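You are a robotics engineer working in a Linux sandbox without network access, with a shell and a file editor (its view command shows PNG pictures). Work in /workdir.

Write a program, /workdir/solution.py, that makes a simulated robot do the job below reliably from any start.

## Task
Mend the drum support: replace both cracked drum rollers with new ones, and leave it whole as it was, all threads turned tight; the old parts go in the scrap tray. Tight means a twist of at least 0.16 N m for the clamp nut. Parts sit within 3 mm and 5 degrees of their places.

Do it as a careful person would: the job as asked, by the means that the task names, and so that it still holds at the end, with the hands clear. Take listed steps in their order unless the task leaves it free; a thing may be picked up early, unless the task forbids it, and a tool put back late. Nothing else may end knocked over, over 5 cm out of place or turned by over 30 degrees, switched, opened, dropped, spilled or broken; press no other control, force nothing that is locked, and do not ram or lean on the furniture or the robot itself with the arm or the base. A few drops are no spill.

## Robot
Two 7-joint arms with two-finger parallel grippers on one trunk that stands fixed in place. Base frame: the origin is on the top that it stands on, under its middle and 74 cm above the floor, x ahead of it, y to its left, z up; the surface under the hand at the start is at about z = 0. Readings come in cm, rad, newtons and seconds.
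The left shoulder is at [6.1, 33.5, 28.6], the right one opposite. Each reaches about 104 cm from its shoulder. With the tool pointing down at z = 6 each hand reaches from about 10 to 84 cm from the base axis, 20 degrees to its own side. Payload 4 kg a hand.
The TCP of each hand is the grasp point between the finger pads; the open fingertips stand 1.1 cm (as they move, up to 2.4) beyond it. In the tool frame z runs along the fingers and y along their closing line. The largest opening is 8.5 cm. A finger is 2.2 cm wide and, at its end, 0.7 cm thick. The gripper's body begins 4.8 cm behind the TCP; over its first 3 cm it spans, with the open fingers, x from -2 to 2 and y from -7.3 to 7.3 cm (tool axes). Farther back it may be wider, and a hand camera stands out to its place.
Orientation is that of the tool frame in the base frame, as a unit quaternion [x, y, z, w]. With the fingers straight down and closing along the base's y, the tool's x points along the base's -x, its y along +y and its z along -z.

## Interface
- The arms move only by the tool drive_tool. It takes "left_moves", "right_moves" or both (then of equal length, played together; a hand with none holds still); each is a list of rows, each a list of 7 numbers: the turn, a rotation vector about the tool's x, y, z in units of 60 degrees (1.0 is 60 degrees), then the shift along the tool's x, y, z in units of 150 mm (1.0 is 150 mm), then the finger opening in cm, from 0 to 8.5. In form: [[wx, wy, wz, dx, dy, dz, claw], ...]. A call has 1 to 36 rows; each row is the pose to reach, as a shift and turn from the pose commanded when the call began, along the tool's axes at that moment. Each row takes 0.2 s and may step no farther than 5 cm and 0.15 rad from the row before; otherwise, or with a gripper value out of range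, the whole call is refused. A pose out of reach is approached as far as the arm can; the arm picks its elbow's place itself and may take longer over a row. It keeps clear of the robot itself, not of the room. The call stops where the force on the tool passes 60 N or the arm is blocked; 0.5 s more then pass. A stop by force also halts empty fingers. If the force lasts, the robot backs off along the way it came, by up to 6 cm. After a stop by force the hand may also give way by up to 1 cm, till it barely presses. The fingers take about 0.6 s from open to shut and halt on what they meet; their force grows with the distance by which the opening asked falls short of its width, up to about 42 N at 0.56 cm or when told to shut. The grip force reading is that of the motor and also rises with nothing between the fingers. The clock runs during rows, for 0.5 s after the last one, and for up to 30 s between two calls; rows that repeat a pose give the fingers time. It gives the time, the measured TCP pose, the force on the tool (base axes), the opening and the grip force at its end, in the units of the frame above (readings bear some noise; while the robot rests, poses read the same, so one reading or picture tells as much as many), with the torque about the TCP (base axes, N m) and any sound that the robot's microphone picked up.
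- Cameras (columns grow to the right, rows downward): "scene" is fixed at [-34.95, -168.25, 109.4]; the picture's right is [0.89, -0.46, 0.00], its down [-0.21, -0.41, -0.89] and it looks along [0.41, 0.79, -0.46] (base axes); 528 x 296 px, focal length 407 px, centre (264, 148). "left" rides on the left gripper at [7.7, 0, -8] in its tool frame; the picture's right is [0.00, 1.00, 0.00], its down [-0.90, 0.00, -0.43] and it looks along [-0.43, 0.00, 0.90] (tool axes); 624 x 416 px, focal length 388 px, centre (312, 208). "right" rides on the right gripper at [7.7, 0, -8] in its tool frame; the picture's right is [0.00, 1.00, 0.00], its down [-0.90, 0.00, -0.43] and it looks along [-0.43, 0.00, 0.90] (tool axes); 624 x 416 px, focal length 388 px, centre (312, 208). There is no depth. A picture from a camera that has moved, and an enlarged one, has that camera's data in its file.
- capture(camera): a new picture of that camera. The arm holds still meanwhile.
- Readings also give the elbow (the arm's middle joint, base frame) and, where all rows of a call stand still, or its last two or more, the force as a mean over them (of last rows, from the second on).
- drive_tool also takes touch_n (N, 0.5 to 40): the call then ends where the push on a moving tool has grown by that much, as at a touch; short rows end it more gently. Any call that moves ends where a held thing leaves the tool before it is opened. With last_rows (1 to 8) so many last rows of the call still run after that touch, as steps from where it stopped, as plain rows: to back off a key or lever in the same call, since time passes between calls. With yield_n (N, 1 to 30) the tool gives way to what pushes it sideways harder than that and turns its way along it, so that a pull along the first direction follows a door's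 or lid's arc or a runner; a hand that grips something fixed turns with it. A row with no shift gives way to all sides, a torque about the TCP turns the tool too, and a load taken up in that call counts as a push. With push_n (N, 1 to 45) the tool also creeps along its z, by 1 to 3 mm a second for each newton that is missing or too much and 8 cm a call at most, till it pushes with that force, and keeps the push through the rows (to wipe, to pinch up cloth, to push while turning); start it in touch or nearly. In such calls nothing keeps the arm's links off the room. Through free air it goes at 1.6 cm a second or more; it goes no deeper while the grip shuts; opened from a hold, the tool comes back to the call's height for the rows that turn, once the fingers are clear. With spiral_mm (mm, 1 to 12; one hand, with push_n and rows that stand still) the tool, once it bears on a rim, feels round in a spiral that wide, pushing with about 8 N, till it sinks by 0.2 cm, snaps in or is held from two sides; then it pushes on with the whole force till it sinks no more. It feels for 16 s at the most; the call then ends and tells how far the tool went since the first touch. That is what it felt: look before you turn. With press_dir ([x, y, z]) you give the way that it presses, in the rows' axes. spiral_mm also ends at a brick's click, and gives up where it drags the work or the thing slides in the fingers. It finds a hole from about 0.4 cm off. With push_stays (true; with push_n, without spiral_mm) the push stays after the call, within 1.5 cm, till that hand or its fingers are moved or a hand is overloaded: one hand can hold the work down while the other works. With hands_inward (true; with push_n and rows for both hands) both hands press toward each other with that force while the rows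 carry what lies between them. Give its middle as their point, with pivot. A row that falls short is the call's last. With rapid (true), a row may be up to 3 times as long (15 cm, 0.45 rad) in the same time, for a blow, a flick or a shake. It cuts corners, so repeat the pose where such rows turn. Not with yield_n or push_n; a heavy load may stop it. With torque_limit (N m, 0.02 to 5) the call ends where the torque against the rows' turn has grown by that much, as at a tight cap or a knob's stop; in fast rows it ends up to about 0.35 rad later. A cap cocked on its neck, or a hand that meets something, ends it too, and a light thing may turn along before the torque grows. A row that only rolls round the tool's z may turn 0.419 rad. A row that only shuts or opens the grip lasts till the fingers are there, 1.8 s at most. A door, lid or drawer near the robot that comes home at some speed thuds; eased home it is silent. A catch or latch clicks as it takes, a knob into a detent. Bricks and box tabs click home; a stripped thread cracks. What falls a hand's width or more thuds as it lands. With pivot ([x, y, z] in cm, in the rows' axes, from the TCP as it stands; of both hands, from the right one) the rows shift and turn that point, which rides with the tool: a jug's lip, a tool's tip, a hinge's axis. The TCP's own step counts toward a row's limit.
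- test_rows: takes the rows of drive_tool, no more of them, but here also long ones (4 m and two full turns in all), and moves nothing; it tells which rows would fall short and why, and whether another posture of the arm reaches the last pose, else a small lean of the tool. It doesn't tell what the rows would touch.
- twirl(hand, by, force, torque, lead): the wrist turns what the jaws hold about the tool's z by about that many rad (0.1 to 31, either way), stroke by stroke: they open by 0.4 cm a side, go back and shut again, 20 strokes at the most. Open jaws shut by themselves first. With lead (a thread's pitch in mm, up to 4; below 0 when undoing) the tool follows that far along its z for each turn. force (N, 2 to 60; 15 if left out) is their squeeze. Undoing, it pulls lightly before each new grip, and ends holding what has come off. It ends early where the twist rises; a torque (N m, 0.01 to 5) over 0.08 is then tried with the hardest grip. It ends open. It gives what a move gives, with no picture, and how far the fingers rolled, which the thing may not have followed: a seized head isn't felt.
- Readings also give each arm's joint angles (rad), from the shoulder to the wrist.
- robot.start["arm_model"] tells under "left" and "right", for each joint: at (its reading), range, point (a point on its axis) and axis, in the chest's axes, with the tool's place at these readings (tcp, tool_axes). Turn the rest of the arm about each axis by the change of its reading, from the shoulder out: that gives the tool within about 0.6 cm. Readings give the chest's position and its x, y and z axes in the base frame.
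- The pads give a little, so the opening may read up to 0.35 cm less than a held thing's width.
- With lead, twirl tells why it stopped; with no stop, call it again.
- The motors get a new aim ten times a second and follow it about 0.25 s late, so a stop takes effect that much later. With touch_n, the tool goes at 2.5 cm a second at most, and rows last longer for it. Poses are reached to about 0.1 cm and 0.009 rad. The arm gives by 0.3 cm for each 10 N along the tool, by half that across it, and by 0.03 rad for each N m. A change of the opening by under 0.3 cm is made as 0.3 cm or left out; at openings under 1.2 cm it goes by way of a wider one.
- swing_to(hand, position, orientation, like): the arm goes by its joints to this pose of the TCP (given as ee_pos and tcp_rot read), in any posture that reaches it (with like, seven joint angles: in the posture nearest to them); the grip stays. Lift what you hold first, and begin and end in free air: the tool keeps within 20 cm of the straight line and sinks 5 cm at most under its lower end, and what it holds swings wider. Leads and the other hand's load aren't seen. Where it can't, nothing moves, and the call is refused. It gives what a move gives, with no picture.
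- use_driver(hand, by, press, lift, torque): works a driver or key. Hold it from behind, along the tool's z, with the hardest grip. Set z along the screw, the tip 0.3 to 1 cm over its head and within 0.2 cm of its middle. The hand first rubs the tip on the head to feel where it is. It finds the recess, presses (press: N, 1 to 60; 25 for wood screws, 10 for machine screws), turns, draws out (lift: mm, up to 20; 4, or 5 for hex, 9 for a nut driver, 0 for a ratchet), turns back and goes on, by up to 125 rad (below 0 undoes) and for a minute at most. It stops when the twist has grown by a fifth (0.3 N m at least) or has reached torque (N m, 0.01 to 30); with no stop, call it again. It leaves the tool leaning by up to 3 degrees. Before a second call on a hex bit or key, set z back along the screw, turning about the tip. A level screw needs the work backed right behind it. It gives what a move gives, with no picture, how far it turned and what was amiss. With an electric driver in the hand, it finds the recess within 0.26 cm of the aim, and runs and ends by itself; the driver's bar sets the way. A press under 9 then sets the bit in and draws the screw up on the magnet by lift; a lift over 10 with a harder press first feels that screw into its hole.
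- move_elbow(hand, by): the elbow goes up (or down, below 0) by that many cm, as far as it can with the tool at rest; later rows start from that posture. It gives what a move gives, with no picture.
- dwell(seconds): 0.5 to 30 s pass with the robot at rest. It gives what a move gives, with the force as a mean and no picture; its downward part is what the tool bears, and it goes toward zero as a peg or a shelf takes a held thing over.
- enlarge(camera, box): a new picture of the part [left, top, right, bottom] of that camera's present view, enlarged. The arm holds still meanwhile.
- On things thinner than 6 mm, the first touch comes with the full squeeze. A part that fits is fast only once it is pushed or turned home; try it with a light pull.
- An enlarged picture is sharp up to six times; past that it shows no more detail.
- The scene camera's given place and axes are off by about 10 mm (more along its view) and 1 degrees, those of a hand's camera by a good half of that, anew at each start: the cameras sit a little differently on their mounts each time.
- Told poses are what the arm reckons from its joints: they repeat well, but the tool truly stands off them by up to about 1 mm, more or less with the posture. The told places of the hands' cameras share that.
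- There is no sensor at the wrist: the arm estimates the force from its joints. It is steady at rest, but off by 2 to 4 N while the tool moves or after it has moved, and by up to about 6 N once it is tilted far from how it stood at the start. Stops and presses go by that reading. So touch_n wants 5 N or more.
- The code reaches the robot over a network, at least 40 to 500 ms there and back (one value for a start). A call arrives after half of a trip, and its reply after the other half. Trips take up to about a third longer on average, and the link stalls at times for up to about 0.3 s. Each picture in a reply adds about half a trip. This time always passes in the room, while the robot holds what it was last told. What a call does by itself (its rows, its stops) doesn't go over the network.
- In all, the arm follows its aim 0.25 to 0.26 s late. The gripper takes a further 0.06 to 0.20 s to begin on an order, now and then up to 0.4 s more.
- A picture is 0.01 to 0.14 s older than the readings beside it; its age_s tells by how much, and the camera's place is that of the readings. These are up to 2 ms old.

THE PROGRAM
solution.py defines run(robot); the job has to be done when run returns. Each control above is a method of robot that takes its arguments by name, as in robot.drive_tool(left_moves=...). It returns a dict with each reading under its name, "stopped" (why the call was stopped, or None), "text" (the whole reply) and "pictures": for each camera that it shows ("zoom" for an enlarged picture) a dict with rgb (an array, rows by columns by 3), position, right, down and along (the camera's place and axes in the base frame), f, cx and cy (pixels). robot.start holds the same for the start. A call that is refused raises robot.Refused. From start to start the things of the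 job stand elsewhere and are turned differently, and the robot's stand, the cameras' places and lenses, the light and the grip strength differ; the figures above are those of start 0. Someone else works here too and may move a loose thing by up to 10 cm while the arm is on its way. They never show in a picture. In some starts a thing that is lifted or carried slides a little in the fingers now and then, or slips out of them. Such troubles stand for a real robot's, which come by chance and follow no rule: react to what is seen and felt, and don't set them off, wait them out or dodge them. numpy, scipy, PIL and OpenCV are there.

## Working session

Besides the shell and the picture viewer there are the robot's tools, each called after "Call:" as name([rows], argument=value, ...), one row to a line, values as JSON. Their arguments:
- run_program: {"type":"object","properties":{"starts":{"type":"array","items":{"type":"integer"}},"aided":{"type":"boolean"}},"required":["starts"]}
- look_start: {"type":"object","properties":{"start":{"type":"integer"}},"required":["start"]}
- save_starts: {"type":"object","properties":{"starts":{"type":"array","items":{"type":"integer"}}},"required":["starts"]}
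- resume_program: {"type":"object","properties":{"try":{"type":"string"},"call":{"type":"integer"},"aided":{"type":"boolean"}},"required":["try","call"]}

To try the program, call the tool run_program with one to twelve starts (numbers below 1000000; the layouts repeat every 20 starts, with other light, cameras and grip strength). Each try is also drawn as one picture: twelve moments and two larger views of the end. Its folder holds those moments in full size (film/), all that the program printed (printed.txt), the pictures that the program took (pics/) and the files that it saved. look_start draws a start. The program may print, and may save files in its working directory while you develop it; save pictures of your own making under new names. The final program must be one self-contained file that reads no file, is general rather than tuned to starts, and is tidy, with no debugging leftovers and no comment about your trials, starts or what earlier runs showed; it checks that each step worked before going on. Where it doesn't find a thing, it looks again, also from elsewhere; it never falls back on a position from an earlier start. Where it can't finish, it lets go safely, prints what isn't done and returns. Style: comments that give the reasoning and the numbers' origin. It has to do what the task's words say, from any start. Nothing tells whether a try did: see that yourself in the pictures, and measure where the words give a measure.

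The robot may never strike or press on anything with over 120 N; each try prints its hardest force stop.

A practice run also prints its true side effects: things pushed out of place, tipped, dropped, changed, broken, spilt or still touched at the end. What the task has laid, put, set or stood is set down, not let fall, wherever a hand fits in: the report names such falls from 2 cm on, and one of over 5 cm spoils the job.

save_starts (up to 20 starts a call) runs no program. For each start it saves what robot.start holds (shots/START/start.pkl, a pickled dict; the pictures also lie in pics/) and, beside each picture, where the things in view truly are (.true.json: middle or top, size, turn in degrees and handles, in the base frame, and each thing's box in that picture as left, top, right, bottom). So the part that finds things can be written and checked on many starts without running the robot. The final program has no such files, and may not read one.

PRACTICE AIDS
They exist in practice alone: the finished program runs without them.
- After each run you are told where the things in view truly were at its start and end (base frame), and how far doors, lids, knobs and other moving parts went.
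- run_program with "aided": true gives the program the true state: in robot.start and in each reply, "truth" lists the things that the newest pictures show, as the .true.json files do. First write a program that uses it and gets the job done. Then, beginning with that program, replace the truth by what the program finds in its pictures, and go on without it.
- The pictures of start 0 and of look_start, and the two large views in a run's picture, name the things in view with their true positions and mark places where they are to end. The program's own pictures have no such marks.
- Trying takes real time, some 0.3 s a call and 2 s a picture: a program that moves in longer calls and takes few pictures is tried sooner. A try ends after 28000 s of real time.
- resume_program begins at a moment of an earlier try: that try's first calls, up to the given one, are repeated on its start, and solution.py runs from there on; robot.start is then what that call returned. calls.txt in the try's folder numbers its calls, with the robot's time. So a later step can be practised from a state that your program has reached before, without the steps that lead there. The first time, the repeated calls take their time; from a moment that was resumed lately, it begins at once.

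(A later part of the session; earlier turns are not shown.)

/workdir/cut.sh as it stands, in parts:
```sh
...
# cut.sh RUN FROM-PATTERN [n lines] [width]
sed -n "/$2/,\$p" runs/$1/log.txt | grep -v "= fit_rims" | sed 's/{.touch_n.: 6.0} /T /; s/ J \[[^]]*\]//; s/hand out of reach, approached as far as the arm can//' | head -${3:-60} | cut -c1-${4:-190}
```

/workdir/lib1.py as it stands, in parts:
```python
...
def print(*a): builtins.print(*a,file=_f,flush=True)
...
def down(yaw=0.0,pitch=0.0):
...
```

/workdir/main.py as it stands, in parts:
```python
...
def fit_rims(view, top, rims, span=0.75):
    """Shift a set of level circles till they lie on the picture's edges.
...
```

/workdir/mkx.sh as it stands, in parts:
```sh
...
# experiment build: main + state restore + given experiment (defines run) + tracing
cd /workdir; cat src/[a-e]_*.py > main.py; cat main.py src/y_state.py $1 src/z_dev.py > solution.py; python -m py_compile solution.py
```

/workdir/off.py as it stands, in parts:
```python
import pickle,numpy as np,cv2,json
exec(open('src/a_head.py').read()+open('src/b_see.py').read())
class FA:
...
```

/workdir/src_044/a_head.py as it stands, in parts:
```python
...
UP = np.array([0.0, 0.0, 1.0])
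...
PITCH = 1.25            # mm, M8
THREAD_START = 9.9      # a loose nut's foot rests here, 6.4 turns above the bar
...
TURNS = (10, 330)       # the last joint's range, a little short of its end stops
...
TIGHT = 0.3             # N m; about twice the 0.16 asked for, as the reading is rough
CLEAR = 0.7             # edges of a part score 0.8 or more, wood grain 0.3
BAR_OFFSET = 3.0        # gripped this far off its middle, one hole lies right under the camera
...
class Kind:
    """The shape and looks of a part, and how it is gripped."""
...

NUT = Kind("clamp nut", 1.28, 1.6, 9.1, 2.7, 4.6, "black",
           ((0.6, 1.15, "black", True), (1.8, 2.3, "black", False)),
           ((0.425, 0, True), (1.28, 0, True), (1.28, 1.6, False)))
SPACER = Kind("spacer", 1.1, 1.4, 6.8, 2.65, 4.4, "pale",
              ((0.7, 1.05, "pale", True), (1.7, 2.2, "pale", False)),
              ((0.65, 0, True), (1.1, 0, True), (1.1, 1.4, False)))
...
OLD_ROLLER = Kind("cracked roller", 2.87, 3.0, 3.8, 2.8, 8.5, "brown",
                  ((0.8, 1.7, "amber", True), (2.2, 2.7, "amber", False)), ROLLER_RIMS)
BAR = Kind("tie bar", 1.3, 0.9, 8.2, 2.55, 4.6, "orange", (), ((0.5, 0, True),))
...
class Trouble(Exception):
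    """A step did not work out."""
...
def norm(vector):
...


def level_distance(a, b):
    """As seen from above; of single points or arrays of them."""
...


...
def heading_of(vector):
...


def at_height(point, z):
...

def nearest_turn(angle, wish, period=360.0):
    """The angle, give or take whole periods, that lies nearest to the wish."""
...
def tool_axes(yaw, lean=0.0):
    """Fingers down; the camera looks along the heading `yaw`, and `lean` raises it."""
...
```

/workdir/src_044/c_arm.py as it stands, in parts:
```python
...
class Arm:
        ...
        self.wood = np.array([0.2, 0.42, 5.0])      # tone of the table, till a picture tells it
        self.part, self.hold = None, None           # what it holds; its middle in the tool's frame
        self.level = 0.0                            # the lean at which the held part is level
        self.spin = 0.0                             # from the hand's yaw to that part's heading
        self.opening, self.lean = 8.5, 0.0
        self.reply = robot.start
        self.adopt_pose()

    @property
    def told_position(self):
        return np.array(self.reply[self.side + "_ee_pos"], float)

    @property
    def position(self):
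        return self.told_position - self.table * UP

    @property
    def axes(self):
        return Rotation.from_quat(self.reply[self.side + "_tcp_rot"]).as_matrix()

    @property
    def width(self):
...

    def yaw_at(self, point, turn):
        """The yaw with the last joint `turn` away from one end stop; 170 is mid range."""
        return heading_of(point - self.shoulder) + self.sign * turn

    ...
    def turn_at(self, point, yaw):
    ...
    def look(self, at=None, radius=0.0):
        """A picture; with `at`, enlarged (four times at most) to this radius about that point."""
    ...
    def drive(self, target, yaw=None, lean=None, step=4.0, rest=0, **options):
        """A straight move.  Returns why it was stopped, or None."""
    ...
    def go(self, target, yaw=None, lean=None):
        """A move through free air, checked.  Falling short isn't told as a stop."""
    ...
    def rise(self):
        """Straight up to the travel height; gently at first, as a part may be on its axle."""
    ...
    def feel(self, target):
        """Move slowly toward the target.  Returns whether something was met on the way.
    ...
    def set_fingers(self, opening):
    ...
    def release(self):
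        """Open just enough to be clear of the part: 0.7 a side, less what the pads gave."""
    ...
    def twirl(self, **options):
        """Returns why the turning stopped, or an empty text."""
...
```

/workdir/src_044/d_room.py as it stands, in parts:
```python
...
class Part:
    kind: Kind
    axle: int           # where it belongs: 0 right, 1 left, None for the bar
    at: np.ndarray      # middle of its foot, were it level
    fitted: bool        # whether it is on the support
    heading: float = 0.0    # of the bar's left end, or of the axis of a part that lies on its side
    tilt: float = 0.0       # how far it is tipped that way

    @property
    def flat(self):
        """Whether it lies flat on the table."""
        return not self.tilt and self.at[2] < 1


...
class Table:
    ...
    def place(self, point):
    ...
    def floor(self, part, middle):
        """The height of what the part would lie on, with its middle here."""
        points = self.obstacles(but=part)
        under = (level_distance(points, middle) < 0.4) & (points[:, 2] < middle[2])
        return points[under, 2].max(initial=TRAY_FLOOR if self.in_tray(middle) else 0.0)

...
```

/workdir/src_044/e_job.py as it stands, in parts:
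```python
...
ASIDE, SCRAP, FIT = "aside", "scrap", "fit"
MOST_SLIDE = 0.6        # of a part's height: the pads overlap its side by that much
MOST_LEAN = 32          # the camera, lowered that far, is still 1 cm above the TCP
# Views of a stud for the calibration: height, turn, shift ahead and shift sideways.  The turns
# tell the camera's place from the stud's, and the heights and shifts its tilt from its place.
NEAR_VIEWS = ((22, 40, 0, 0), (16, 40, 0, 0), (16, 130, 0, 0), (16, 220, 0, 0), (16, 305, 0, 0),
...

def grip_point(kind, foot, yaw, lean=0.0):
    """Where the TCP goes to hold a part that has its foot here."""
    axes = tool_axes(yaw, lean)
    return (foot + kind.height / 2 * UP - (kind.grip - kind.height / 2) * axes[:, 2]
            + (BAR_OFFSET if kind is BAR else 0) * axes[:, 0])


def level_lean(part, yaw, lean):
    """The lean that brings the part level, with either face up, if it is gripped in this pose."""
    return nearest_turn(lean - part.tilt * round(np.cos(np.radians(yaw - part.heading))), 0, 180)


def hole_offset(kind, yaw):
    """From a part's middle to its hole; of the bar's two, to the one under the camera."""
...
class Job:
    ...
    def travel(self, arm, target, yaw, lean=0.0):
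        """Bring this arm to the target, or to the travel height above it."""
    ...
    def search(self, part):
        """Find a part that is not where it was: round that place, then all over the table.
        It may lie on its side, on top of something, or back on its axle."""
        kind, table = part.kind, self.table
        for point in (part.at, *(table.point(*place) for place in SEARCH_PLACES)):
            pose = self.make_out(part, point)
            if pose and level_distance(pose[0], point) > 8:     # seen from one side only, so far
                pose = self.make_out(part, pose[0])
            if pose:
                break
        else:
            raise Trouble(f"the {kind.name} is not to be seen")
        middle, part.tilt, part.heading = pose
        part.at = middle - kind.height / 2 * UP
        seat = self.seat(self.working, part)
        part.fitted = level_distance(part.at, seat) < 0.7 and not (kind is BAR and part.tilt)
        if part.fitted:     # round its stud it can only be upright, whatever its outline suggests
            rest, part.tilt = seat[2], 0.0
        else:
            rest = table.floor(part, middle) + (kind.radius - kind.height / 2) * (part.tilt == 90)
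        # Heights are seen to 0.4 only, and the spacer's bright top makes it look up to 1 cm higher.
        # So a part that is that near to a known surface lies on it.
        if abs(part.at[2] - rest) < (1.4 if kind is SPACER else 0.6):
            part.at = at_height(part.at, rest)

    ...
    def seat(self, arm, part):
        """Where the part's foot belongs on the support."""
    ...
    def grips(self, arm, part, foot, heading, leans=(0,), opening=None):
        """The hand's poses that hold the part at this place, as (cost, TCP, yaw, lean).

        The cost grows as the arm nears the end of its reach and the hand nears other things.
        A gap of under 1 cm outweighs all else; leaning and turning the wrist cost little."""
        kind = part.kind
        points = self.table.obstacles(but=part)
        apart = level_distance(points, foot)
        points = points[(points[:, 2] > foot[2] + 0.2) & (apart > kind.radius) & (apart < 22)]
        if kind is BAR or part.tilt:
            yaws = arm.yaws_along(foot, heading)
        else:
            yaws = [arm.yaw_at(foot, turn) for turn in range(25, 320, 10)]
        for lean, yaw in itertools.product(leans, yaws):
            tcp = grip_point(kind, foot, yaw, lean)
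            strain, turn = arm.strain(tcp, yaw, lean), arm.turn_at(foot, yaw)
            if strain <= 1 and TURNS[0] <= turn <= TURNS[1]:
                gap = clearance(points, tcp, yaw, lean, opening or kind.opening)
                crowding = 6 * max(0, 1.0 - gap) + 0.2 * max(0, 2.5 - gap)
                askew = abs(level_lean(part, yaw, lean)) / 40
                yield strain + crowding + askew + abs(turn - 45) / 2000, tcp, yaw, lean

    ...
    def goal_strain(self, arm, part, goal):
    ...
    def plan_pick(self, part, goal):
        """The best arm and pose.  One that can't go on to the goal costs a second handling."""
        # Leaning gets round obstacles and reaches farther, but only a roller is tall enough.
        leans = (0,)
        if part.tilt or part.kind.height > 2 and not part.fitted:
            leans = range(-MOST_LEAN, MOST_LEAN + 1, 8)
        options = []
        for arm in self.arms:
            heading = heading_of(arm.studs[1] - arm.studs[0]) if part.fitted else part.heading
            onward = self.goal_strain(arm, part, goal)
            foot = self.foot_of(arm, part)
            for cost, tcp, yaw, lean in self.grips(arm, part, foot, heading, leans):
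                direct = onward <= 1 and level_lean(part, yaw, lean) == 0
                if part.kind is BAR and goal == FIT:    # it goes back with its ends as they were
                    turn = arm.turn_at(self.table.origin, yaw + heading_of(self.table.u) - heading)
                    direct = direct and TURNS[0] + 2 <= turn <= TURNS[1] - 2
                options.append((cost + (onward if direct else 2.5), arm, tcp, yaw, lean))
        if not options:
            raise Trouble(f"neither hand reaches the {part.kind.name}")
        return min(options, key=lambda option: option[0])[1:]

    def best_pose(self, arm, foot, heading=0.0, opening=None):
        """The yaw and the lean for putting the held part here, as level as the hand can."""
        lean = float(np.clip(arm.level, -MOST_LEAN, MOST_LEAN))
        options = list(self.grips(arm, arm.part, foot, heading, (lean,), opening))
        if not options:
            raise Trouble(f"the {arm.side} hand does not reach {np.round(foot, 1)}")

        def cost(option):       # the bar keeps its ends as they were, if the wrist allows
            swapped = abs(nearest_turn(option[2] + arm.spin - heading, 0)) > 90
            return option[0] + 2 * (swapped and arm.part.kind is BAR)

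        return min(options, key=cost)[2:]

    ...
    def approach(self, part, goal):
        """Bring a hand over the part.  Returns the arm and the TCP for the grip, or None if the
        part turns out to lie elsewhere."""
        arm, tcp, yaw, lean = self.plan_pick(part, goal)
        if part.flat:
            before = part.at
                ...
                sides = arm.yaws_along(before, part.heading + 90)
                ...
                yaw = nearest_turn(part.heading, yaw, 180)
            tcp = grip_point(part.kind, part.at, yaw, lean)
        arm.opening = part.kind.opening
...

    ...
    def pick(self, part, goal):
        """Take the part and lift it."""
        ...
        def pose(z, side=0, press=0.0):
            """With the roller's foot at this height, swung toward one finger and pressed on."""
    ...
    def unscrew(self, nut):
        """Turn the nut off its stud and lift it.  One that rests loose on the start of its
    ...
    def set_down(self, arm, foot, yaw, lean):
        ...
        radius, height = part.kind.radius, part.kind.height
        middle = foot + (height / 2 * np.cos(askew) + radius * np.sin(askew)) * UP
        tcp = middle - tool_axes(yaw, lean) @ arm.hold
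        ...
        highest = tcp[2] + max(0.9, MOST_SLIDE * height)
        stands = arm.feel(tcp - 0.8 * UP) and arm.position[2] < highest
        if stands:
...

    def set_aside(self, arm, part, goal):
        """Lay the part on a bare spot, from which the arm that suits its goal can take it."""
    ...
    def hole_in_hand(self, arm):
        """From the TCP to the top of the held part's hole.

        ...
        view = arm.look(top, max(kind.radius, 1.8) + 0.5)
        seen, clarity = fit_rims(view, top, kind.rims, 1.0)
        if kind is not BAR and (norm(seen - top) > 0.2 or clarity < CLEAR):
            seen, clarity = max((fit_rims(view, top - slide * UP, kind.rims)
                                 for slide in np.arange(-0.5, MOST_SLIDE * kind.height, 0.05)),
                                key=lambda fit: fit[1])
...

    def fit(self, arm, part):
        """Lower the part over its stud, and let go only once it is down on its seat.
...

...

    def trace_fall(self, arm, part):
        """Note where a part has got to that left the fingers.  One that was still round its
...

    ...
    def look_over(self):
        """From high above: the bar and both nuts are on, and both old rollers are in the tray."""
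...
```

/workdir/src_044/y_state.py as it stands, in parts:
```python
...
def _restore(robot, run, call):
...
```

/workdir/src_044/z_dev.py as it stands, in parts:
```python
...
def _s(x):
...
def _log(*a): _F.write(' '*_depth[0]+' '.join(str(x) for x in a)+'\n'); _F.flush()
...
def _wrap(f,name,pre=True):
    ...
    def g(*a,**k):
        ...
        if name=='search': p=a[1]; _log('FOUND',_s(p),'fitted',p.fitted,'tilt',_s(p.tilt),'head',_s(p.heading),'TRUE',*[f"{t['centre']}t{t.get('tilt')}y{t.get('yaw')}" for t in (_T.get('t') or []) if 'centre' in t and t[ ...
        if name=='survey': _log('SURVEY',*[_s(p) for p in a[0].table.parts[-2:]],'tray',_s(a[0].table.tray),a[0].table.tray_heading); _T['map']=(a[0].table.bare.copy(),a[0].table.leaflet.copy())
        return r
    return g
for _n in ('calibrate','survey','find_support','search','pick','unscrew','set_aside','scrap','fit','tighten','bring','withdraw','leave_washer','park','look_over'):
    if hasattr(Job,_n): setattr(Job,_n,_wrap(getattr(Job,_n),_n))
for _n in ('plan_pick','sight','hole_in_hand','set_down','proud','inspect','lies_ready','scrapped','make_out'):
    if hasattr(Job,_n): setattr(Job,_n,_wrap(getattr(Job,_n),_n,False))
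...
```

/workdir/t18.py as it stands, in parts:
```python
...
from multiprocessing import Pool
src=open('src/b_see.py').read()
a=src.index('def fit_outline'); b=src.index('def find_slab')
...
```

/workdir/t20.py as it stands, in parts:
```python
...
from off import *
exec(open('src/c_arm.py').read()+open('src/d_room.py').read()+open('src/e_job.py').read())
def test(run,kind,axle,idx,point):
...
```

```bash
cd /workdir && python - <<'E'
def sub(f,a,b):
    s=open(f).read(); assert s.count(a)==1,(f,a,s.count(a)); open(f,'w').write(s.replace(a,b))
A,D,E='src/a_head.py','src/d_room.py','src/e_job.py'
sub(A,'''NUT = Kind("clamp nut", 1.28, 1.6, 9.1, 2.7, 4.6, "black",
           ((0.6, 1.15, "black", True), (1.8, 2.3, "black", False)),
           ((0.425, 0, True), (1.28, 0, True), (1.28, 1.6, False)))''',
'''# The nut's knurled head stands on a collar, 1.7 wide and 0.47 tall.  The other parts are the same
# with either face up.
NUT = Kind("clamp nut", 1.28, 1.6, 9.1, 2.7, 4.6, "black",
           ((0.6, 1.15, "black", True), (1.8, 2.3, "black", False)),
           ((0.425, 0, True), (1.28, 0, True), (1.28, 1.13, False)))''')
sub(D,'''    tilt: float = 0.0       # how far it is tipped that way
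''','''    tilt: float = 0.0       # how far its top is tipped that way
    suspect: bool = False   # whether it may be wrong side up
''')
sub(E,'''MOST_LEAN = 32          # the camera, lowered that far, is still 1 cm above the TCP
''','''MOST_LEAN = 32          # the camera, lowered that far, is still 1 cm above the TCP
TOPPLE_LEAN = 50        # from -32 to this turns a nut well past the 62 at which it topples
''')
sub(E,'''def grip_point(kind, foot, yaw, lean=0.0):
    """Where the TCP goes to hold a part that has its foot here."""
    axes = tool_axes(yaw, lean)
    return (foot + kind.height / 2 * UP - (kind.grip - kind.height / 2) * axes[:, 2]
            + (BAR_OFFSET if kind is BAR else 0) * axes[:, 0])


def level_lean(part, yaw, lean):
    """The lean that brings the part level, with either face up, if it is gripped in this pose."""
    return nearest_turn(lean - part.tilt * round(np.cos(np.radians(yaw - part.heading))), 0, 180)
''','''def grip_point(part, foot, yaw, lean=0.0):
    """Where the TCP goes to hold the part, with its foot here."""
    kind, axes = part.kind, tool_axes(yaw, lean)
    # A leaning finger's corner reaches 1.0 below the middle, too low for a nut on its head.
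    middle = foot + (1.2 if part.tilt == 180 else kind.height / 2) * UP
    return (middle - (kind.grip - kind.height / 2) * axes[:, 2]
            + (BAR_OFFSET if kind is BAR else 0) * axes[:, 0])


def level_lean(part, yaw, lean):
    """The lean that brings the part level, with a proper face up, if it is gripped in this pose."""
    tilt = np.copysign(part.tilt, np.cos(np.radians(yaw - part.heading)))
    return nearest_turn(lean - tilt, 0, 360 if part.kind is NUT else 180)
''')
sub(E,'''        middle, part.tilt, part.heading = pose
        part.at = middle - kind.height / 2 * UP
''','''        middle, part.tilt, heading = pose
        part.at = middle - kind.height / 2 * UP
        part.heading = heading if kind is BAR else nearest_turn(heading, part.heading, 180)
        part.suspect = kind is NUT      # its black collar doesn't show against its black head
''')
sub(E,'''(apart > kind.radius) & (apart < 22)]
        if kind is BAR or part.tilt:
''','''(apart > kind.radius) & (apart < 28)]
        if kind is BAR or part.tilt == 90:
''')
sub(E,'''            tcp = grip_point(kind, foot, yaw, lean)
            strain, turn = arm.strain(tcp, yaw, lean), arm.turn_at(foot, yaw)
            if strain <= 1 and TURNS[0] <= turn <= TURNS[1]:
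''','''            tcp = grip_point(part, foot, yaw, lean)
            strain, turn = arm.strain(tcp, yaw, lean), arm.turn_at(foot, yaw)
            # The wrist bends by 117 at most, so it can't lean steeply away from the shoulder.
            least, most = TURNS if lean <= MOST_LEAN else (70, 270)
            if strain <= 1 and least <= turn <= most:
''')
sub(E,'''        if part.tilt or part.kind.height > 2 and not part.fitted:
''','''        if part.tilt == 180:
            leans = (-MOST_LEAN,)
        elif part.tilt or part.kind.height > 2 and not part.fitted:
''')
sub(E,'''        lean = float(np.clip(arm.level, -MOST_LEAN, MOST_LEAN))
''','''        lean = TOPPLE_LEAN if arm.toppling else float(np.clip(arm.level, -MOST_LEAN, MOST_LEAN))
''')
sub(E,"tcp = grip_point(part.kind, part.at, yaw, lean)","tcp = grip_point(part, part.at, yaw, lean)")
sub(E,"height / 2 * np.cos(askew) + radius","height / 2 * abs(np.cos(askew)) + radius")
sub('src/c_arm.py','''    def yaw_at(self, point, turn):''','''    @property
    def toppling(self):
        """Whether it took the part upside down, and so can only lay it on its side."""
        return self.level > 135

    def yaw_at(self, point, turn):''')
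sub(E,'''        seen, clarity = fit_rims(view, top, kind.rims, 1.0)
        if kind is not BAR and (norm(seen - top) > 0.2 or clarity < CLEAR):
            seen, clarity = max((fit_rims(view, top - slide * UP, kind.rims)
''','''        seen, clarity = fit_rims(view, top, kind.rims, 1.0, pinched=kind is not BAR)
        if kind is not BAR and (norm(seen - top) > 0.2 or clarity < CLEAR):
            seen, clarity = max((fit_rims(view, top - slide * UP, kind.rims, pinched=True)
''')
s=open(E).read()
i=s.index('    def fit(self, arm, part):'); j=s.index('    def trace_fall(')
new='''    def slip_over(self, arm, seated, yaw):
        """Lower the held part over its stud till the TCP is here.  Returns whether it got there.

        The hole has under 1 mm of play and the arm lands within 1 mm, so the part may catch on the
        stud's tip or on the axle's shoulder.  Then a push helps, or feeling round."""
        self.travel(arm, seated, yaw)
        # A catch holds it up by 1 cm or more; its height in the hand is known to 0.3.
        tcp, caught = seated, seated[2] + 0.45
        for groping in ({}, {"spiral_mm": 4}, {"spiral_mm": 4}, {"spiral_mm": 4}):
            touched = arm.feel(tcp - 0.8 * UP)
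            if arm.position[2] > caught:
                arm.drive(arm.aim, rest=2, push_n=10, **groping)
                tcp = at_height(arm.aim, seated[2])
            if level_distance(arm.position, seated) > 0.65:     # it would sink beside the stud
                break
            if touched and arm.position[2] < caught:
                return True
        return False

    def fit(self, arm, part):
        """Put the part on its axle, and let go only once it is down on its seat.
        Returns whether it is then seen in place."""
        kind, foot = part.kind, self.seat(arm, part)
        yaw, _ = self.best_pose(arm, foot, heading_of(arm.studs[1] - arm.studs[0]))
        rest = THREAD_START if kind is NUT else kind.seat
        hole = at_height(foot + hole_offset(kind, yaw), rest + kind.height)
        self.travel(arm, foot - tool_axes(yaw) @ arm.hold, yaw)
        for _ in range(2):
            if self.slip_over(arm, hole - self.hole_in_hand(arm), yaw):
                break
            arm.rise()
        else:
            return False
        arm.release()
        part.at, part.fitted, part.heading = foot, True, yaw + arm.spin
        fast = kind is not NUT or self.tighten(arm, part)
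        arm.opening = 8.5 if kind is NUT else arm.opening
        arm.rise()
        if fast and self.shows_seated(arm, part):
            return True
        print(f"the {kind.name} is not seen fast on its seat; looking for it")
        self.search(part)
        return kind is not NUT and part.fitted and part.at[2] == kind.seat

    def tighten(self, arm, nut):
        """Run the nut down from the start of its thread.  Returns whether it has got tight."""
        stud = arm.studs[nut.axle]
        arm.go(at_height(stud, THREAD_START + NUT.grip + 0.1), arm.yaw_at(stud, 40))
        return any("torque asked" in arm.twirl(by=16, lead=PITCH, force=20, torque=TIGHT)
                   for _ in range(4))       # 2.5 turns each

    def shows_seated(self, arm, part):
        """Whether the part's rims show where they belong.  In the slanting view, a nut that has
        jammed 0.3 above the bar is 0.17 off; the other parts have 0.1 of play besides."""
        kind = part.kind
        top = self.seat(arm, part) + kind.height * UP + hole_offset(kind, arm.yaw)
        seen, clarity = fit_rims(arm.look(top, kind.radius + 2), top, kind.rims, 1.0)
        return clarity > CLEAR and norm(seen - top) < (0.17 if kind is NUT else 0.27)

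    def check_face(self, arm, nut):
        """Note which way up a nut lies that has just been set down."""
        if arm.toppling:
            nut.heading = arm.yaw + 180
            self.search(nut)
            return
        arm, tcp = self.approach(nut, ASIDE) or (None, None)
        if arm is None:
            return
        # The shut fingers find its top.  A pinch 0.3 below that meets the head or just the collar.
        arm.opening = 0.0
        met, top = arm.feel(tcp), arm.position
        if met:
            arm.go(top + 0.7 * UP)
            arm.set_fingers(NUT.opening)
            arm.feel(top - 0.3 * UP)
            arm.set_fingers(1.2)
            if arm.width > 1.35:
                nut.suspect = arm.width < 2.0       # the pads give by 0.15
                nut.tilt = 180 * nut.suspect
            arm.set_fingers(NUT.opening)
        arm.rise()

    def bring(self, part, goal):
        """Take the part to its goal.  If the hand can't get it there as it holds it, the part is
        set down and gripped afresh.  A nut on its head takes two such steps to turn over."""
        for _ in range(12):
            try:
                screwed = part.kind is NUT and part.fitted
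                arm = self.unscrew(part) if screwed else self.pick(part, goal)
                upright = not arm.level and not part.suspect
                if goal != ASIDE and upright and self.goal_strain(arm, part, goal) <= 1:
                    if (self.fit if goal == FIT else self.scrap)(arm, part):
                        return
                if arm.part:
                    self.set_aside(arm, part, goal)
                    if part.suspect:
                        self.check_face(arm, part)
                    if goal == ASIDE and not part.suspect:
                        return
            except Slipped as slip:
                print(f"{slip}; looking for it")
                self.trace_fall(self.working, part)
        raise Trouble(f"the {part.kind.name} does not get to its place")

'''
open(E,'w').write(s[:i]+new+s[j:])
z='src/z_dev.py'
sub(z,"'leave_washer','park','look_over')","'leave_washer','park','look_over','check_face')")
sub(z,"'set_down','proud','inspect',","'set_down','shows_seated','slip_over','tighten',")
sub(z,"'fit','tighten','bring'","'fit','bring'")
sub(z,"        if name=='survey':","        if name=='check_face': p=a[2]; _log('FACE',_s(p),'suspect',p.suspect,'tilt',p.tilt,'head',_s(p.heading))\n        if name=='survey':")
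E
cat > x6.py <<'E'
def run(robot):
    job, done = _restore(robot, '045_start115', 9999)
    t = job.table
    for p in t.parts:
        if p.kind is not OLD_ROLLER:
            p.fitted, p.at = True, job.seat(job.arms[1], p)
    nut = next(p for p in t.parts if p.kind is NUT and p.axle == 1)
    job.working = job.arms[1]
    job.search(nut)
    job.bring(nut, FIT)
    job.look_over()
E
./mkx.sh x6.py; awk 'length>100' main.py; cat runs/046_start115/printed.txt; tail -3 runs/046_start115/calls.txt; head -3 runs/046_start115/calls.txt
```

```text
clock: 1455.0 | left_ee_pos: [58.15, 10.72, 11.84] | left_tcp_rot: [-0.142, 0.99, -0.001, 0.004] | left_force: [1.4, 0.5, 0.8] | left_mean force: [-0.45, 0.88, 6.87] | left_moment: [0.06, 0.33, -0.07] | left_width: 2.4 | left_grip_force: 40.6 | left_joint angles: [0.096, 0.862, -0.604, 1.312, 0.506, 1.112, 2.101] | left_elbow: [37.6, 30.59, 56.3] | left joints allow a turn about the tool's z of: [1.222, -6.109] | the left tool went since the first touch: [-0.82, 0.16, -1.52] | stopped in row 3 (left hand): it sank and bears again, or is held from two sides; the commanded pose is now the measured one
[{'name': 'clamp nut', 'centre': [58.2, 10.7, 9.9], 'size': [2.6, 2.6, 1.6], 'yaw': 84.0, 'tilt': 1, 'foot_top_z': [9.1, 10.7]}, {'name': 'clamp nut', 'centre': [60.0, -10.0, 9.9], 'size': [2.6, 2.6, 1.6], 'yaw': -89.0, 'tilt': 0, 'foot_top_z': [9.1, 10.7]}]
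335 1447.0 s drive_tool
336 1455.0 s drive_tool
337 1455.4 s capture
1 1.1 s drive_tool
2 4.3 s move_elbow
3 7.5 s drive_tool
```

Call:
resume_program(try="044_start115", call=341, aided=true)

```text
start 115: the program ran to its end; ended at 1734 s after 76 calls; force stops 0; side effects: dr nut0 is still touched; picture: runs/047_start115/film.png
truly, at the start (base frame, cm): tie bar middle [60.0, 0.0, 8.6], turned -90.0 degrees; drum roller middle [59.2, 28.4, 1.5], turned 52.0 degrees; axle spacer middle [60.0, 10.0, 7.5], turned -90.0 degrees; drum roller middle [64.1, 40.5, 1.5], turned 112.0 degrees; axle spacer middle [60.0, -10.0, 7.5], turned -90.0 degrees; clamp nut middle [60.0, 10.0, 9.9], turned -90.0 degrees; clamp nut middle [60.0, -10.0, 9.9], turned -90.0 degrees; cracked drum roller middle [60.0, 10.0, 5.3], turned -90.0 degrees; cracked drum roller middle [60.0, -10.0, 5.3], turned -90.0 degrees; scrap top [60.0, -29.0, 0.4], turned -90.0 degrees; scrap tray middle [60.0, -29.0, 1.5], turned -90.0 degrees
truly, at the end (base frame, cm): tie bar middle [60.1, 0.0, 8.6], turned -90.0 degrees; drum roller middle [60.0, -10.0, 5.3], turned 18.0 degrees; axle spacer middle [60.0, 10.1, 7.5], turned -91.0 degrees; drum roller middle [60.1, 10.0, 5.3], turned 82.0 degrees; clamp nut middle [38.9, -3.1, 14.5], turned -85.0 degrees; cracked drum roller middle [55.8, -29.0, 1.9], turned -114.0 degrees; cracked drum roller middle [64.4, -28.9, 1.9], turned -100.0 degrees; scrap top [60.2, -29.0, 0.4], turned -90.0 degrees; scrap tray middle [60.2, -29.0, 1.5], turned -90.0 degrees
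1604, in run
    try: _run(_Proxy(robot))
         ~~~~^^^^^^^^^^^^^^^
  File "solution.py", line 1530, in run
    job.bring(nut, FIT)
    ~~~~~~~~~^^^^^^^^^^
  File "solution.py", line 1587, in g
    try: r=f(*a,**k)
           ~^^^^^^^^
  File "solution.py", line 1412, in bring
    self.set_aside(arm, part, goal)
    ~~~~~~~~~~~~~~^^^^^^^^^^^^^^^^^
  File "solution.py", line 1587, in g
    try: r=f(*a,**k)
           ~^^^^^^^^
  File "solution.py", line 1256, in set_aside
    raise Trouble(f"the {part.kind.name} could not be set down")
<run_path>.Trouble: the clamp nut could not be set down
```

```bash
cd /workdir && grep -v "= fit_rims" runs/047_start115/log.txt | sed 's/{.touch_n.: 6.0} /T /' | cut -c1-330 | head -120
```

```text
> search  clamp nut1@[60.01, 9.98, 9.1]
  #1 drive l  t 1519.5 p [49.98, 9.68, 34.11] F [1.7, -0.1, -1.1] w 8.47 J [0.1, 0.5, -0.8, 1.1, 0.4, 1.6, 2.4] 
  #2 V0
  #3 drive l  t 1522.6 p [54.46, 1.65, 33.97] F [0.7, 0.4, -0.1] w 8.47 J [0.4, 0.7, -0.5, 0.8, 0.3, 1.7, 1.6] 
  #4 V1
  #5 drive l  t 1525.7 p [58.0, 3.83, 34.0] F [1.4, 0.1, -0.7] w 8.47 J [0.4, 0.8, -0.3, 0.6, 0.2, 1.8, 0.7] 
  #6 V2
  #7 drive l  t 1528.8 p [60.61, 11.26, 34.09] F [1.4, 0.5, -1.7] w 8.47 J [0.3, 0.7, -0.1, 0.7, 0.1, 1.7, -0.2] 
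  #8 V3
  #9 drive l  t 1532.0 p [64.39, 17.46, 34.09] F [2.0, -0.6, 0.2] w 8.47 J [0.3, 0.8, 0.1, 0.6, -0.1, 1.8, -1.1] 
  #10 V4
  #11 drive l  t 1534.9 p [58.84, 19.9, 34.16] F [1.7, 0.2, -0.8] w 8.47 J [0.4, 0.6, 0.3, 1.0, -0.2, 1.6, -2.0] 
  #12 V5
  = fit_outline (V0,V1,V2,V3,V4,V5) clamp nut [62.15, 9.15, 6.0] -> (0.27,[62.45, 9.45, 6.45],0,0)
  = fit_outline (V0,V1,V3,V4,V5) clamp nut [54.9, -10.85, 1.75] -> (0.31,[54.45, -10.7, 1.0],0,0)
  = fit_outline (V0,V1,V2,V3,V4,V5) clamp nut [59.11, 11.95, 4.5] -> (0.31,[59.56, 11.65, 4.95],0,0)
  = fit_outline (V0,V1,V2,V3,V4,V5) clamp nut [58.35, 8.63, 5.5] -> (0.30,[57.9, 9.08, 5.95],0,0)
  = fit_outline (V0,V1,V2,V3,V4,V5) clamp nut [57.64, -4.37, 9.25] -> (0.27,[57.34, -3.92, 8.5],0,0)
  = fit_outline (V0,V1,V3,V4,V5) clamp nut [62.15, -11.18, 4.5] -> (0.31,[62.0, -11.03, 4.35],0,0)
 = make_out  clamp nut1@[60.01, 9.98, 9.1] [60.01, 9.98, 9.1] -> None
  > park  left
   #13 drive l  t 1545.6 p [36.7, 41.86, 37.04] F [1.5, -0.4, 0.7] w 8.47 J [-0.2, 0.0, 0.1, 1.6, -0.0, 1.5, 1.2] 
   #14 drive l  t 1548.1 p [28.91, 49.53, 38.06] F [1.6, -0.2, -0.5] w 8.47 J [-0.3, -0.1, 0.3, 1.7, 0.0, 1.5, 2.4] 
  #15 drive r  t 1552.3 p [32.61, -3.19, 34.03] F [-0.6, 0.6, 0.7] w 8.53 J [0.5, 0.2, -0.4, 1.5, 0.1, 1.4, 2.6] 
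  #16 V6
  #17 drive r  t 1555.2 p [34.15, 5.92, 34.03] F [0.1, 0.4, -0.8] w 8.53 J [0.8, 0.4, -0.3, 1.2, 0.1, 1.5, 1.7] 
  #18 V7
  #19 drive r  t 1558.3 p [42.48, 9.83, 34.06] F [-0.1, -0.2, -1.9] w 8.53 J [0.8, 0.6, -0.1, 0.8, 0.0, 1.7, 0.8] 
  #20 V8
  #21 drive r  t 1561.4 p [50.52, 5.23, 34.01] F [-0.2, 0.1, -0.9] w 8.53 J [0.8, 0.7, 0.2, 0.7, -0.1, 1.7, -0.1] 
  #22 V9
  #23 drive r  t 1565.5 p [51.37, -3.8, 33.99] F [-0.3, 0.4, 1.1] w 8.53 J [0.8, 0.6, 0.4, 1.0, -0.2, 1.6, -1.0] 
  #24 V10
  #25 drive r  t 1568.6 p [44.24, -9.75, 34.07] F [0.4, 1.5, 0.3] w 8.53 J [1.0, 0.4, 0.6, 1.4, -0.2, 1.5, -1.9] 
  #26 V11
  = fit_outline (V6,V7,V8,V9,V10,V11) clamp nut [28.63, 1.83, 0.75] -> (0.74,[28.63, 1.83, 0.6],0,0)
  = fit_outline (V6,V7,V8,V9,V10,V11) clamp nut [57.64, 9.02, 8.25] -> (0.34,[57.64, 9.32, 7.5],0,0)
  = fit_outline (V6,V7,V8,V9,V10,V11) clamp nut [54.73, -10.73, 2.5] -> (0.24,[54.28, -10.43, 1.75],0,0)
  = fit_outline (V7,V8,V9,V10,V11) clamp nut [57.95, -8.94, 7.25] -> (0.34,[57.5, -9.24, 7.7],0,0)
  = fit_outline (V6,V8,V9) clamp nut [52.59, -23.73, 0.25] -> (0.18,[52.14, -24.18, 0.7],0,0)
  = fit_outline (V6,V7,V8,V10) clamp nut [59.52, 8.13, 6.0] -> (0.25,[59.82, 8.28, 5.25],0,0)
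 = make_out  clamp nut1@[60.01, 9.98, 9.1] [42.02, -0.03, 0.0] -> ([28.63, 1.83, 0.6],0,0)
  > park  right
   #27 drive r  t 1579.3 p [32.04, -41.61, 37.17] F [0.2, 1.0, -2.4] w 8.53 J [0.7, -0.2, 0.8, 1.8, 0.1, 1.5, 1.3] 
   #28 drive r  t 1581.2 p [28.94, -49.51, 38.02] F [0.8, 0.7, -0.2] w 8.53 J [0.9, -0.3, 1.1, 1.7, 0.3, 1.6, 2.0] 
  #29 drive l  t 1585.5 p [28.03, 6.82, 33.99] F [0.9, -0.1, -0.7] w 8.47 J [0.4, 0.1, -0.5, 1.7, 0.1, 1.4, 2.7] 
  #30 V12
  #31 drive l  t 1589.3 p [27.94, -2.52, 34.02] F [1.1, 0.7, 0.0] w 8.47 J [0.7, 0.3, -0.5, 1.4, 0.1, 1.4, 1.6] 
  #32 V13
  #33 drive l  t 1592.2 p [28.02, -8.06, 33.96] F [1.6, -1.5, 0.2] w 8.47 J [0.9, 0.4, -0.3, 1.3, 0.1, 1.5, 0.7] 
  #34 V14
  #35 drive l  t 1595.5 p [35.77, -5.25, 33.93] F [0.7, -0.7, -0.5] w 8.47 J [0.9, 0.4, -0.1, 1.2, 0.0, 1.5, -0.2] 
  #36 V15
  #37 drive l  t 1598.8 p [38.43, 3.7, 34.06] F [1.2, 0.5, -0.6] w 8.47 J [0.8, 0.3, 0.2, 1.4, -0.0, 1.5, -1.1] 
  #38 V16
  #39 drive l  t 1602.0 p [32.73, 10.94, 34.06] F [1.0, -0.5, 1.0] w 8.47 J [0.9, 0.1, 0.3, 1.7, -0.0, 1.4, -2.1] 
  #40 V17
  = fit_outline (V12,V13,V14,V15,V16,V17) clamp nut [28.58, 1.88, 0.25] -> (0.71,[28.58, 1.88, 0.1],0,0)
  = fit_outline (V12,V13,V14,V15,V17) clamp nut [54.33, 3.53, 2.5] -> (0.19,[54.18, 3.08, 1.75],0,0)
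  = fit_outline (V12,V13,V14,V15,V16,V17) clamp nut [22.07, 15.65, 7.5] -> (0.08,[21.62, 16.1, 7.95],90,0)
  = fit_outline (V13,V14,V15,V16,V17) clamp nut [21.32, 22.35, 0.25] -> (0.13,[21.77, 22.2, -0.2],90,0)
 = make_out  clamp nut1@[60.01, 9.98, 9.1] [28.63, 1.83, 0.6] -> ([28.58, 1.88, 0.1],0,0)
FOUND clamp nut1@[28.58, 1.88, -0.7] fitted False tilt 0 head 0.00 TRUE
> bring  clamp nut1@[28.58, 1.88, -0.7] fit
 > pick  clamp nut1@[28.58, 1.88, -0.7] fit
  = plan_pick  clamp nut1@[28.58, 1.88, -0.7] fit -> (left,[28.58, 1.88, 2.0],-9.59,0)
  #41 drive l  t 1611.1 p [30.33, 5.6, 23.4] F [0.9, -1.3, -0.1] w 8.47 J [0.8, 0.2, -0.1, 1.9, 0.0, 1.1, 0.5] 
  #42 drive l  t 1614.7 p [28.62, 1.9, 15.96] F [0.7, -0.3, 0.3] w 8.47 J [0.6, 0.4, -0.4, 1.9, 0.2, 0.9, 2.1] 
  #43 V18
  = sight  V18 clamp nut1@[28.61, 1.98, -0.7] 13 -> True
  #44 drive l  t 1617.0 p [28.64, 1.98, 15.99] F [0.9, 0.0, -0.4] w 4.6 J [0.6, 0.4, -0.4, 1.9, 0.2, 0.9, 2.1] 
   #45 drive l T t 1625.0 p [28.63, 1.97, 4.1] F [1.2, 0.1, -1.0] w 4.6 J [0.7, 0.6, -0.3, 2.0, 0.4, 0.5, 2.0] 
   #46 V19
  = lies_ready  left clamp nut1@[28.61, 1.98, -0.7] [28.61, 1.98, 2.0] -> True
  #47 drive l T t 1628.3 p [28.64, 1.98, 2.19] F [0.8, 0.5, 1.3] w 4.6 J [0.7, 0.7, -0.3, 2.1, 0.4, 0.4, 2.0] ['TOUCH']
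  #48 drive l T t 1629.4 p [28.67, 1.94, 2.18] F [1.0, -0.1, 3.5] w 4.6 J [0.7, 0.7, -0.3, 2.1, 0.4, 0.4, 2.0] 
  #49 drive l  t 1631.7 p [28.66, 2.02, 2.41] F [-0.2, 0.2, 9.2] w 2.55 J [0.7, 0.7, -0.3, 2.1, 0.4, 0.4, 2.0] 
  #50 drive l  t 1635.4 p [28.61, 2.01, 15.72] F [2.0, 0.2, -0.8] w 2.55 J [0.6, 0.4, -0.5, 1.9, 0.2, 0.8, 2.1] 
 > set_aside  left clamp nut1@[28.61, 1.98, -0.7] fit
   #51 drive l  t 1636.5 p [28.62, 2.0, 16.08] F [1.0, -0.5, -0.5] w 2.55 J [0.6, 0.4, -0.5, 1.9, 0.2, 0.9, 2.1] 
   #52 drive l  t 1639.0 p [41.95, 9.9, 16.09] F [1.8, -0.5, -0.1] w 2.55 J [0.3, 0.5, -0.3, 1.8, 0.2, 0.9, 2.2] 
   #53 drive l T t 1647.1 p [41.94, 9.97, 3.7] F [2.5, -0.2, 0.2] w 2.55 J [0.4, 0.7, -0.2, 1.9, 0.3, 0.6, 2.1] 
   #54 drive l T t 1648.8 p [41.95, 9.93, 2.41] F [1.1, 0.5, 2.3] w 2.55 J [0.4, 0.7, -0.2, 1.9, 0.3, 0.5, 2.1] 
   #55 drive l  t 1653.2 p [42.02, 10.01, 16.07] F [0.9, -1.2, -0.6] w 2.55 J [0.3, 0.5, -0.3, 1.8, 0.2, 0.9, 2.2] 
  = set_down  left [42.01, 9.97, 0.0] 11.77 -> False
   #56 drive l  t 1654.7 p [34.51, 14.44, 16.14] F [1.6, -1.0, -0.5] w 2.55 J [0.3, 0.3, -0.4, 2.1, 0.1, 0.8, 2.2] 
   #57 drive l T t 1662.9 p [34.52, 14.54, 3.69] F [0.1, 0.6, 0.4] w 2.55 J [0.4, 0.6, -0.2, 2.2, 0.3, 0.4, 2.1] 
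   #58 drive l T t 1664.6 p [34.52, 14.47, 2.42] F [0.5, -0.2, 2.6] w 2.55 J [0.4, 0.6, -0.2, 2.2, 0.3, 0.3, 2.0] 
   #59 drive l  t 1668.5 p [34.51, 14.44, 16.08] F [1.1, 1.3, -1.0] w 2.55 J [0.3, 0.3, -0.4, 2.1, 0.1, 0.8, 2.2] 
  = set_down  left [34.51, 14.47, 0.0] 11.18 -> False
   #60 drive l  t 1670.5 p [46.59, 2.41, 15.97] F [0.0, 0.2, -0.7] w 2.55 J [0.5, 0.6, -0.3, 1.5, 0.2, 1.0, 2.2] 
   #61 drive l T t 1678.6 p [46.51, 2.47, 3.58] F [1.3, 0.1, -0.1] w 2.55 J [0.5, 0.8, -0.3, 1.6, 0.3, 0.8, 2.1] 
   #62 drive l T t 1680.4 p [46.57, 2.52, 2.41] F [-0.2, 0.4, 4.2] w 2.55 J [0.5, 0.8, -0.3, 1.6, 0.3, 0.7, 2.1] 
   #63 drive l  t 1684.1 p [46.53, 2.5, 16.03] F [1.7, -0.3, -0.1] w 2.55 J [0.4, 0.6, -0.3, 1.5, 0.2, 1.0, 2.2] 
  = set_down  left [46.51, 2.47, 0.0] 7.49 -> False
   #64 drive l  t 1685.8 p [34.54, 5.42, 16.07] F [1.1, -0.3, -0.5] w 2.55 J [0.5, 0.4, -0.4, 1.9, 0.2, 0.9, 2.2] 
   #65 drive l T t 1693.9 p [34.54, 5.54, 3.7] F [1.3, 0.2, -0.1] w 2.55 J [0.6, 0.7, -0.3, 2.0, 0.4, 0.5, 2.0] 
   #66 drive l T t 1696.0 p [34.52, 5.51, 2.41] F [1.2, -0.4, 0.1] w 2.55 J [0.6, 0.7, -0.3, 2.0, 0.4, 0.5, 2.0] ['TOUCH']
   #67 drive l T t 1697.2 p [34.62, 5.41, 2.41] F [1.5, 0.4, 2.7] w 2.55 J [0.6, 0.7, -0.3, 2.0, 0.4, 0.5, 2.0] 
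   #68 drive l  t 1700.9 p [34.52, 5.43, 16.1] F [0.8, -0.4, -0.6] w 2.55 J [0.4, 0.4, -0.4, 1.9, 0.2, 0.9, 2.1] 
  = set_down  left [34.51, 5.47, 0.0] 0.39 -> False
   #69 drive l  t 1702.8 p [46.07, 17.97, 16.11] F [1.0, -0.1, 0.4] w 2.55 J [0.2, 0.5, -0.3, 1.8, 0.2, 0.9, 2.2] 
   #70 drive l T t 1710.9 p [46.03, 17.95, 3.74] F [0.7, -0.5, -0.4] w 2.55 J [0.2, 0.7, -0.2, 1.9, 0.3, 0.6, 2.1] 
   #71 drive l T t 1712.7 p [46.11, 17.97, 2.42] F [1.4, 0.0, 1.1] w 2.55 J [0.2, 0.7, -0.2, 1.9, 0.3, 0.5, 2.1] 
   #72 drive l  t 1716.4 p [46.02, 17.89, 16.18] F [1.3, -0.3, -0.9] w 2.55 J [0.2, 0.5, -0.3, 1.8, 0.2, 0.9, 2.2] 
  = set_down  left [46.01, 17.97, 0.0] 23.74 -> False
   #73 drive l  t 1719.3 p [39.05, -3.05, 16.17] F [0.4, 1.3, -0.3] w 2.55 J [0.6, 0.6, -0.4, 1.6, 0.3, 1.0, 2.1] 
   #74 drive l T t 1728.2 p [39.05, -3.12, 3.75] F [1.1, 0.4, -0.1] w 2.55 J [0.6, 0.8, -0.3, 1.7, 0.4, 0.7, 2.1] 
   #75 drive l T t 1729.9 p [39.03, -3.09, 2.4] F [1.7, 0.0, 1.9] w 2.55 J [0.6, 0.8, -0.3, 1.7, 0.4, 0.7, 2.0] 
   #76 drive l  t 1733.5 p [39.01, -3.02, 16.13] F [1.4, -0.5, -0.7] w 2.55 J [0.6, 0.6, -0.4, 1.6, 0.3, 1.0, 2.1] 
  = set_down  left [39.02, -3.03, 0.0] -2.98 -> False
 < set_aside RAISED Trouble('the clamp nut could not be set down') 
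< bring RAISED Trouble('the clamp nut could not be set down') 
Traceback (most recent call last):
  File "solution.py", line 1604, in run
    try: _run(_Proxy(robot))
         ~~~~^^^^^^^^^^^^^^^
  File "solution.py", line 1530, in run
    job.bring(nut, FIT)
    ~~~~~~~~~^^^^^^^^^^
```

```bash
cd /workdir && cat > ed.py <<'E'
def sub(f,a,b):
    f={'A':'src/a_head.py','B':'src/b_see.py','C':'src/c_arm.py','D':'src/d_room.py','E':'src/e_job.py'}.get(f,f)
    s=open(f).read(); assert s.count(a)==1,(f,a,s.count(a)); open(f,'w').write(s.replace(a,b))
E
python - <<'E'
from ed import *
sub('E','''        # So a part that is that near to a known surface lies on it.
        if abs(part.at[2] - rest) < (1.4 if kind is SPACER else 0.6):''','''        # So a part that is no farther than that above a known surface lies on it.
        if part.at[2] - rest < (1.4 if kind is SPACER else 0.6):''')
sub('D','''        under = (level_distance(points, middle) < 0.4) & (points[:, 2] < middle[2])''','''        under = (level_distance(points, middle) < 0.4) & (points[:, 2] < middle[2] + 0.4)''')
sub('E','''        stands = arm.feel(tcp - 0.8 * UP) and''','''        stands = arm.feel(tcp - 1.5 * UP) and''')
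E
./mkx.sh x6.py
```

```text
(no output)
```

Call:
resume_program(try="044_start115", call=341, aided=true)

```text
start 115: the program ran to its end; ended at 2178 s after 190 calls; force stops 0; side effects: none; picture: runs/048_start115/film.png
truly, at the start (base frame, cm): tie bar middle [60.0, 0.0, 8.6], turned -90.0 degrees; drum roller middle [59.2, 28.4, 1.5], turned 52.0 degrees; axle spacer middle [60.0, 10.0, 7.5], turned -90.0 degrees; drum roller middle [64.1, 40.5, 1.5], turned 112.0 degrees; axle spacer middle [60.0, -10.0, 7.5], turned -90.0 degrees; clamp nut middle [60.0, 10.0, 9.9], turned -90.0 degrees; clamp nut middle [60.0, -10.0, 9.9], turned -90.0 degrees; cracked drum roller middle [60.0, 10.0, 5.3], turned -90.0 degrees; cracked drum roller middle [60.0, -10.0, 5.3], turned -90.0 degrees; scrap top [60.0, -29.0, 0.4], turned -90.0 degrees; scrap tray middle [60.0, -29.0, 1.5], turned -90.0 degrees
truly, at the end (base frame, cm): tie bar middle [60.1, 0.0, 8.6], turned -90.0 degrees; drum roller middle [60.0, -10.0, 5.3], turned 18.0 degrees; axle spacer middle [60.0, 10.1, 7.5], turned -91.0 degrees; drum roller middle [60.1, 10.0, 5.3], turned 82.0 degrees; axle spacer middle [60.0, -10.0, 7.5], turned -89.0 degrees; clamp nut middle [60.0, 10.0, 9.9], turned -178.0 degrees; clamp nut middle [60.0, -10.0, 9.9], turned -89.0 degrees; cracked drum roller middle [55.8, -29.0, 1.9], turned -114.0 degrees; cracked drum roller middle [64.4, -28.9, 1.9], turned -100.0 degrees; scrap top [60.2, -29.0, 0.4], turned -90.0 degrees; scrap tray middle [60.2, -29.0, 1.5], turned -90.0 degrees
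```

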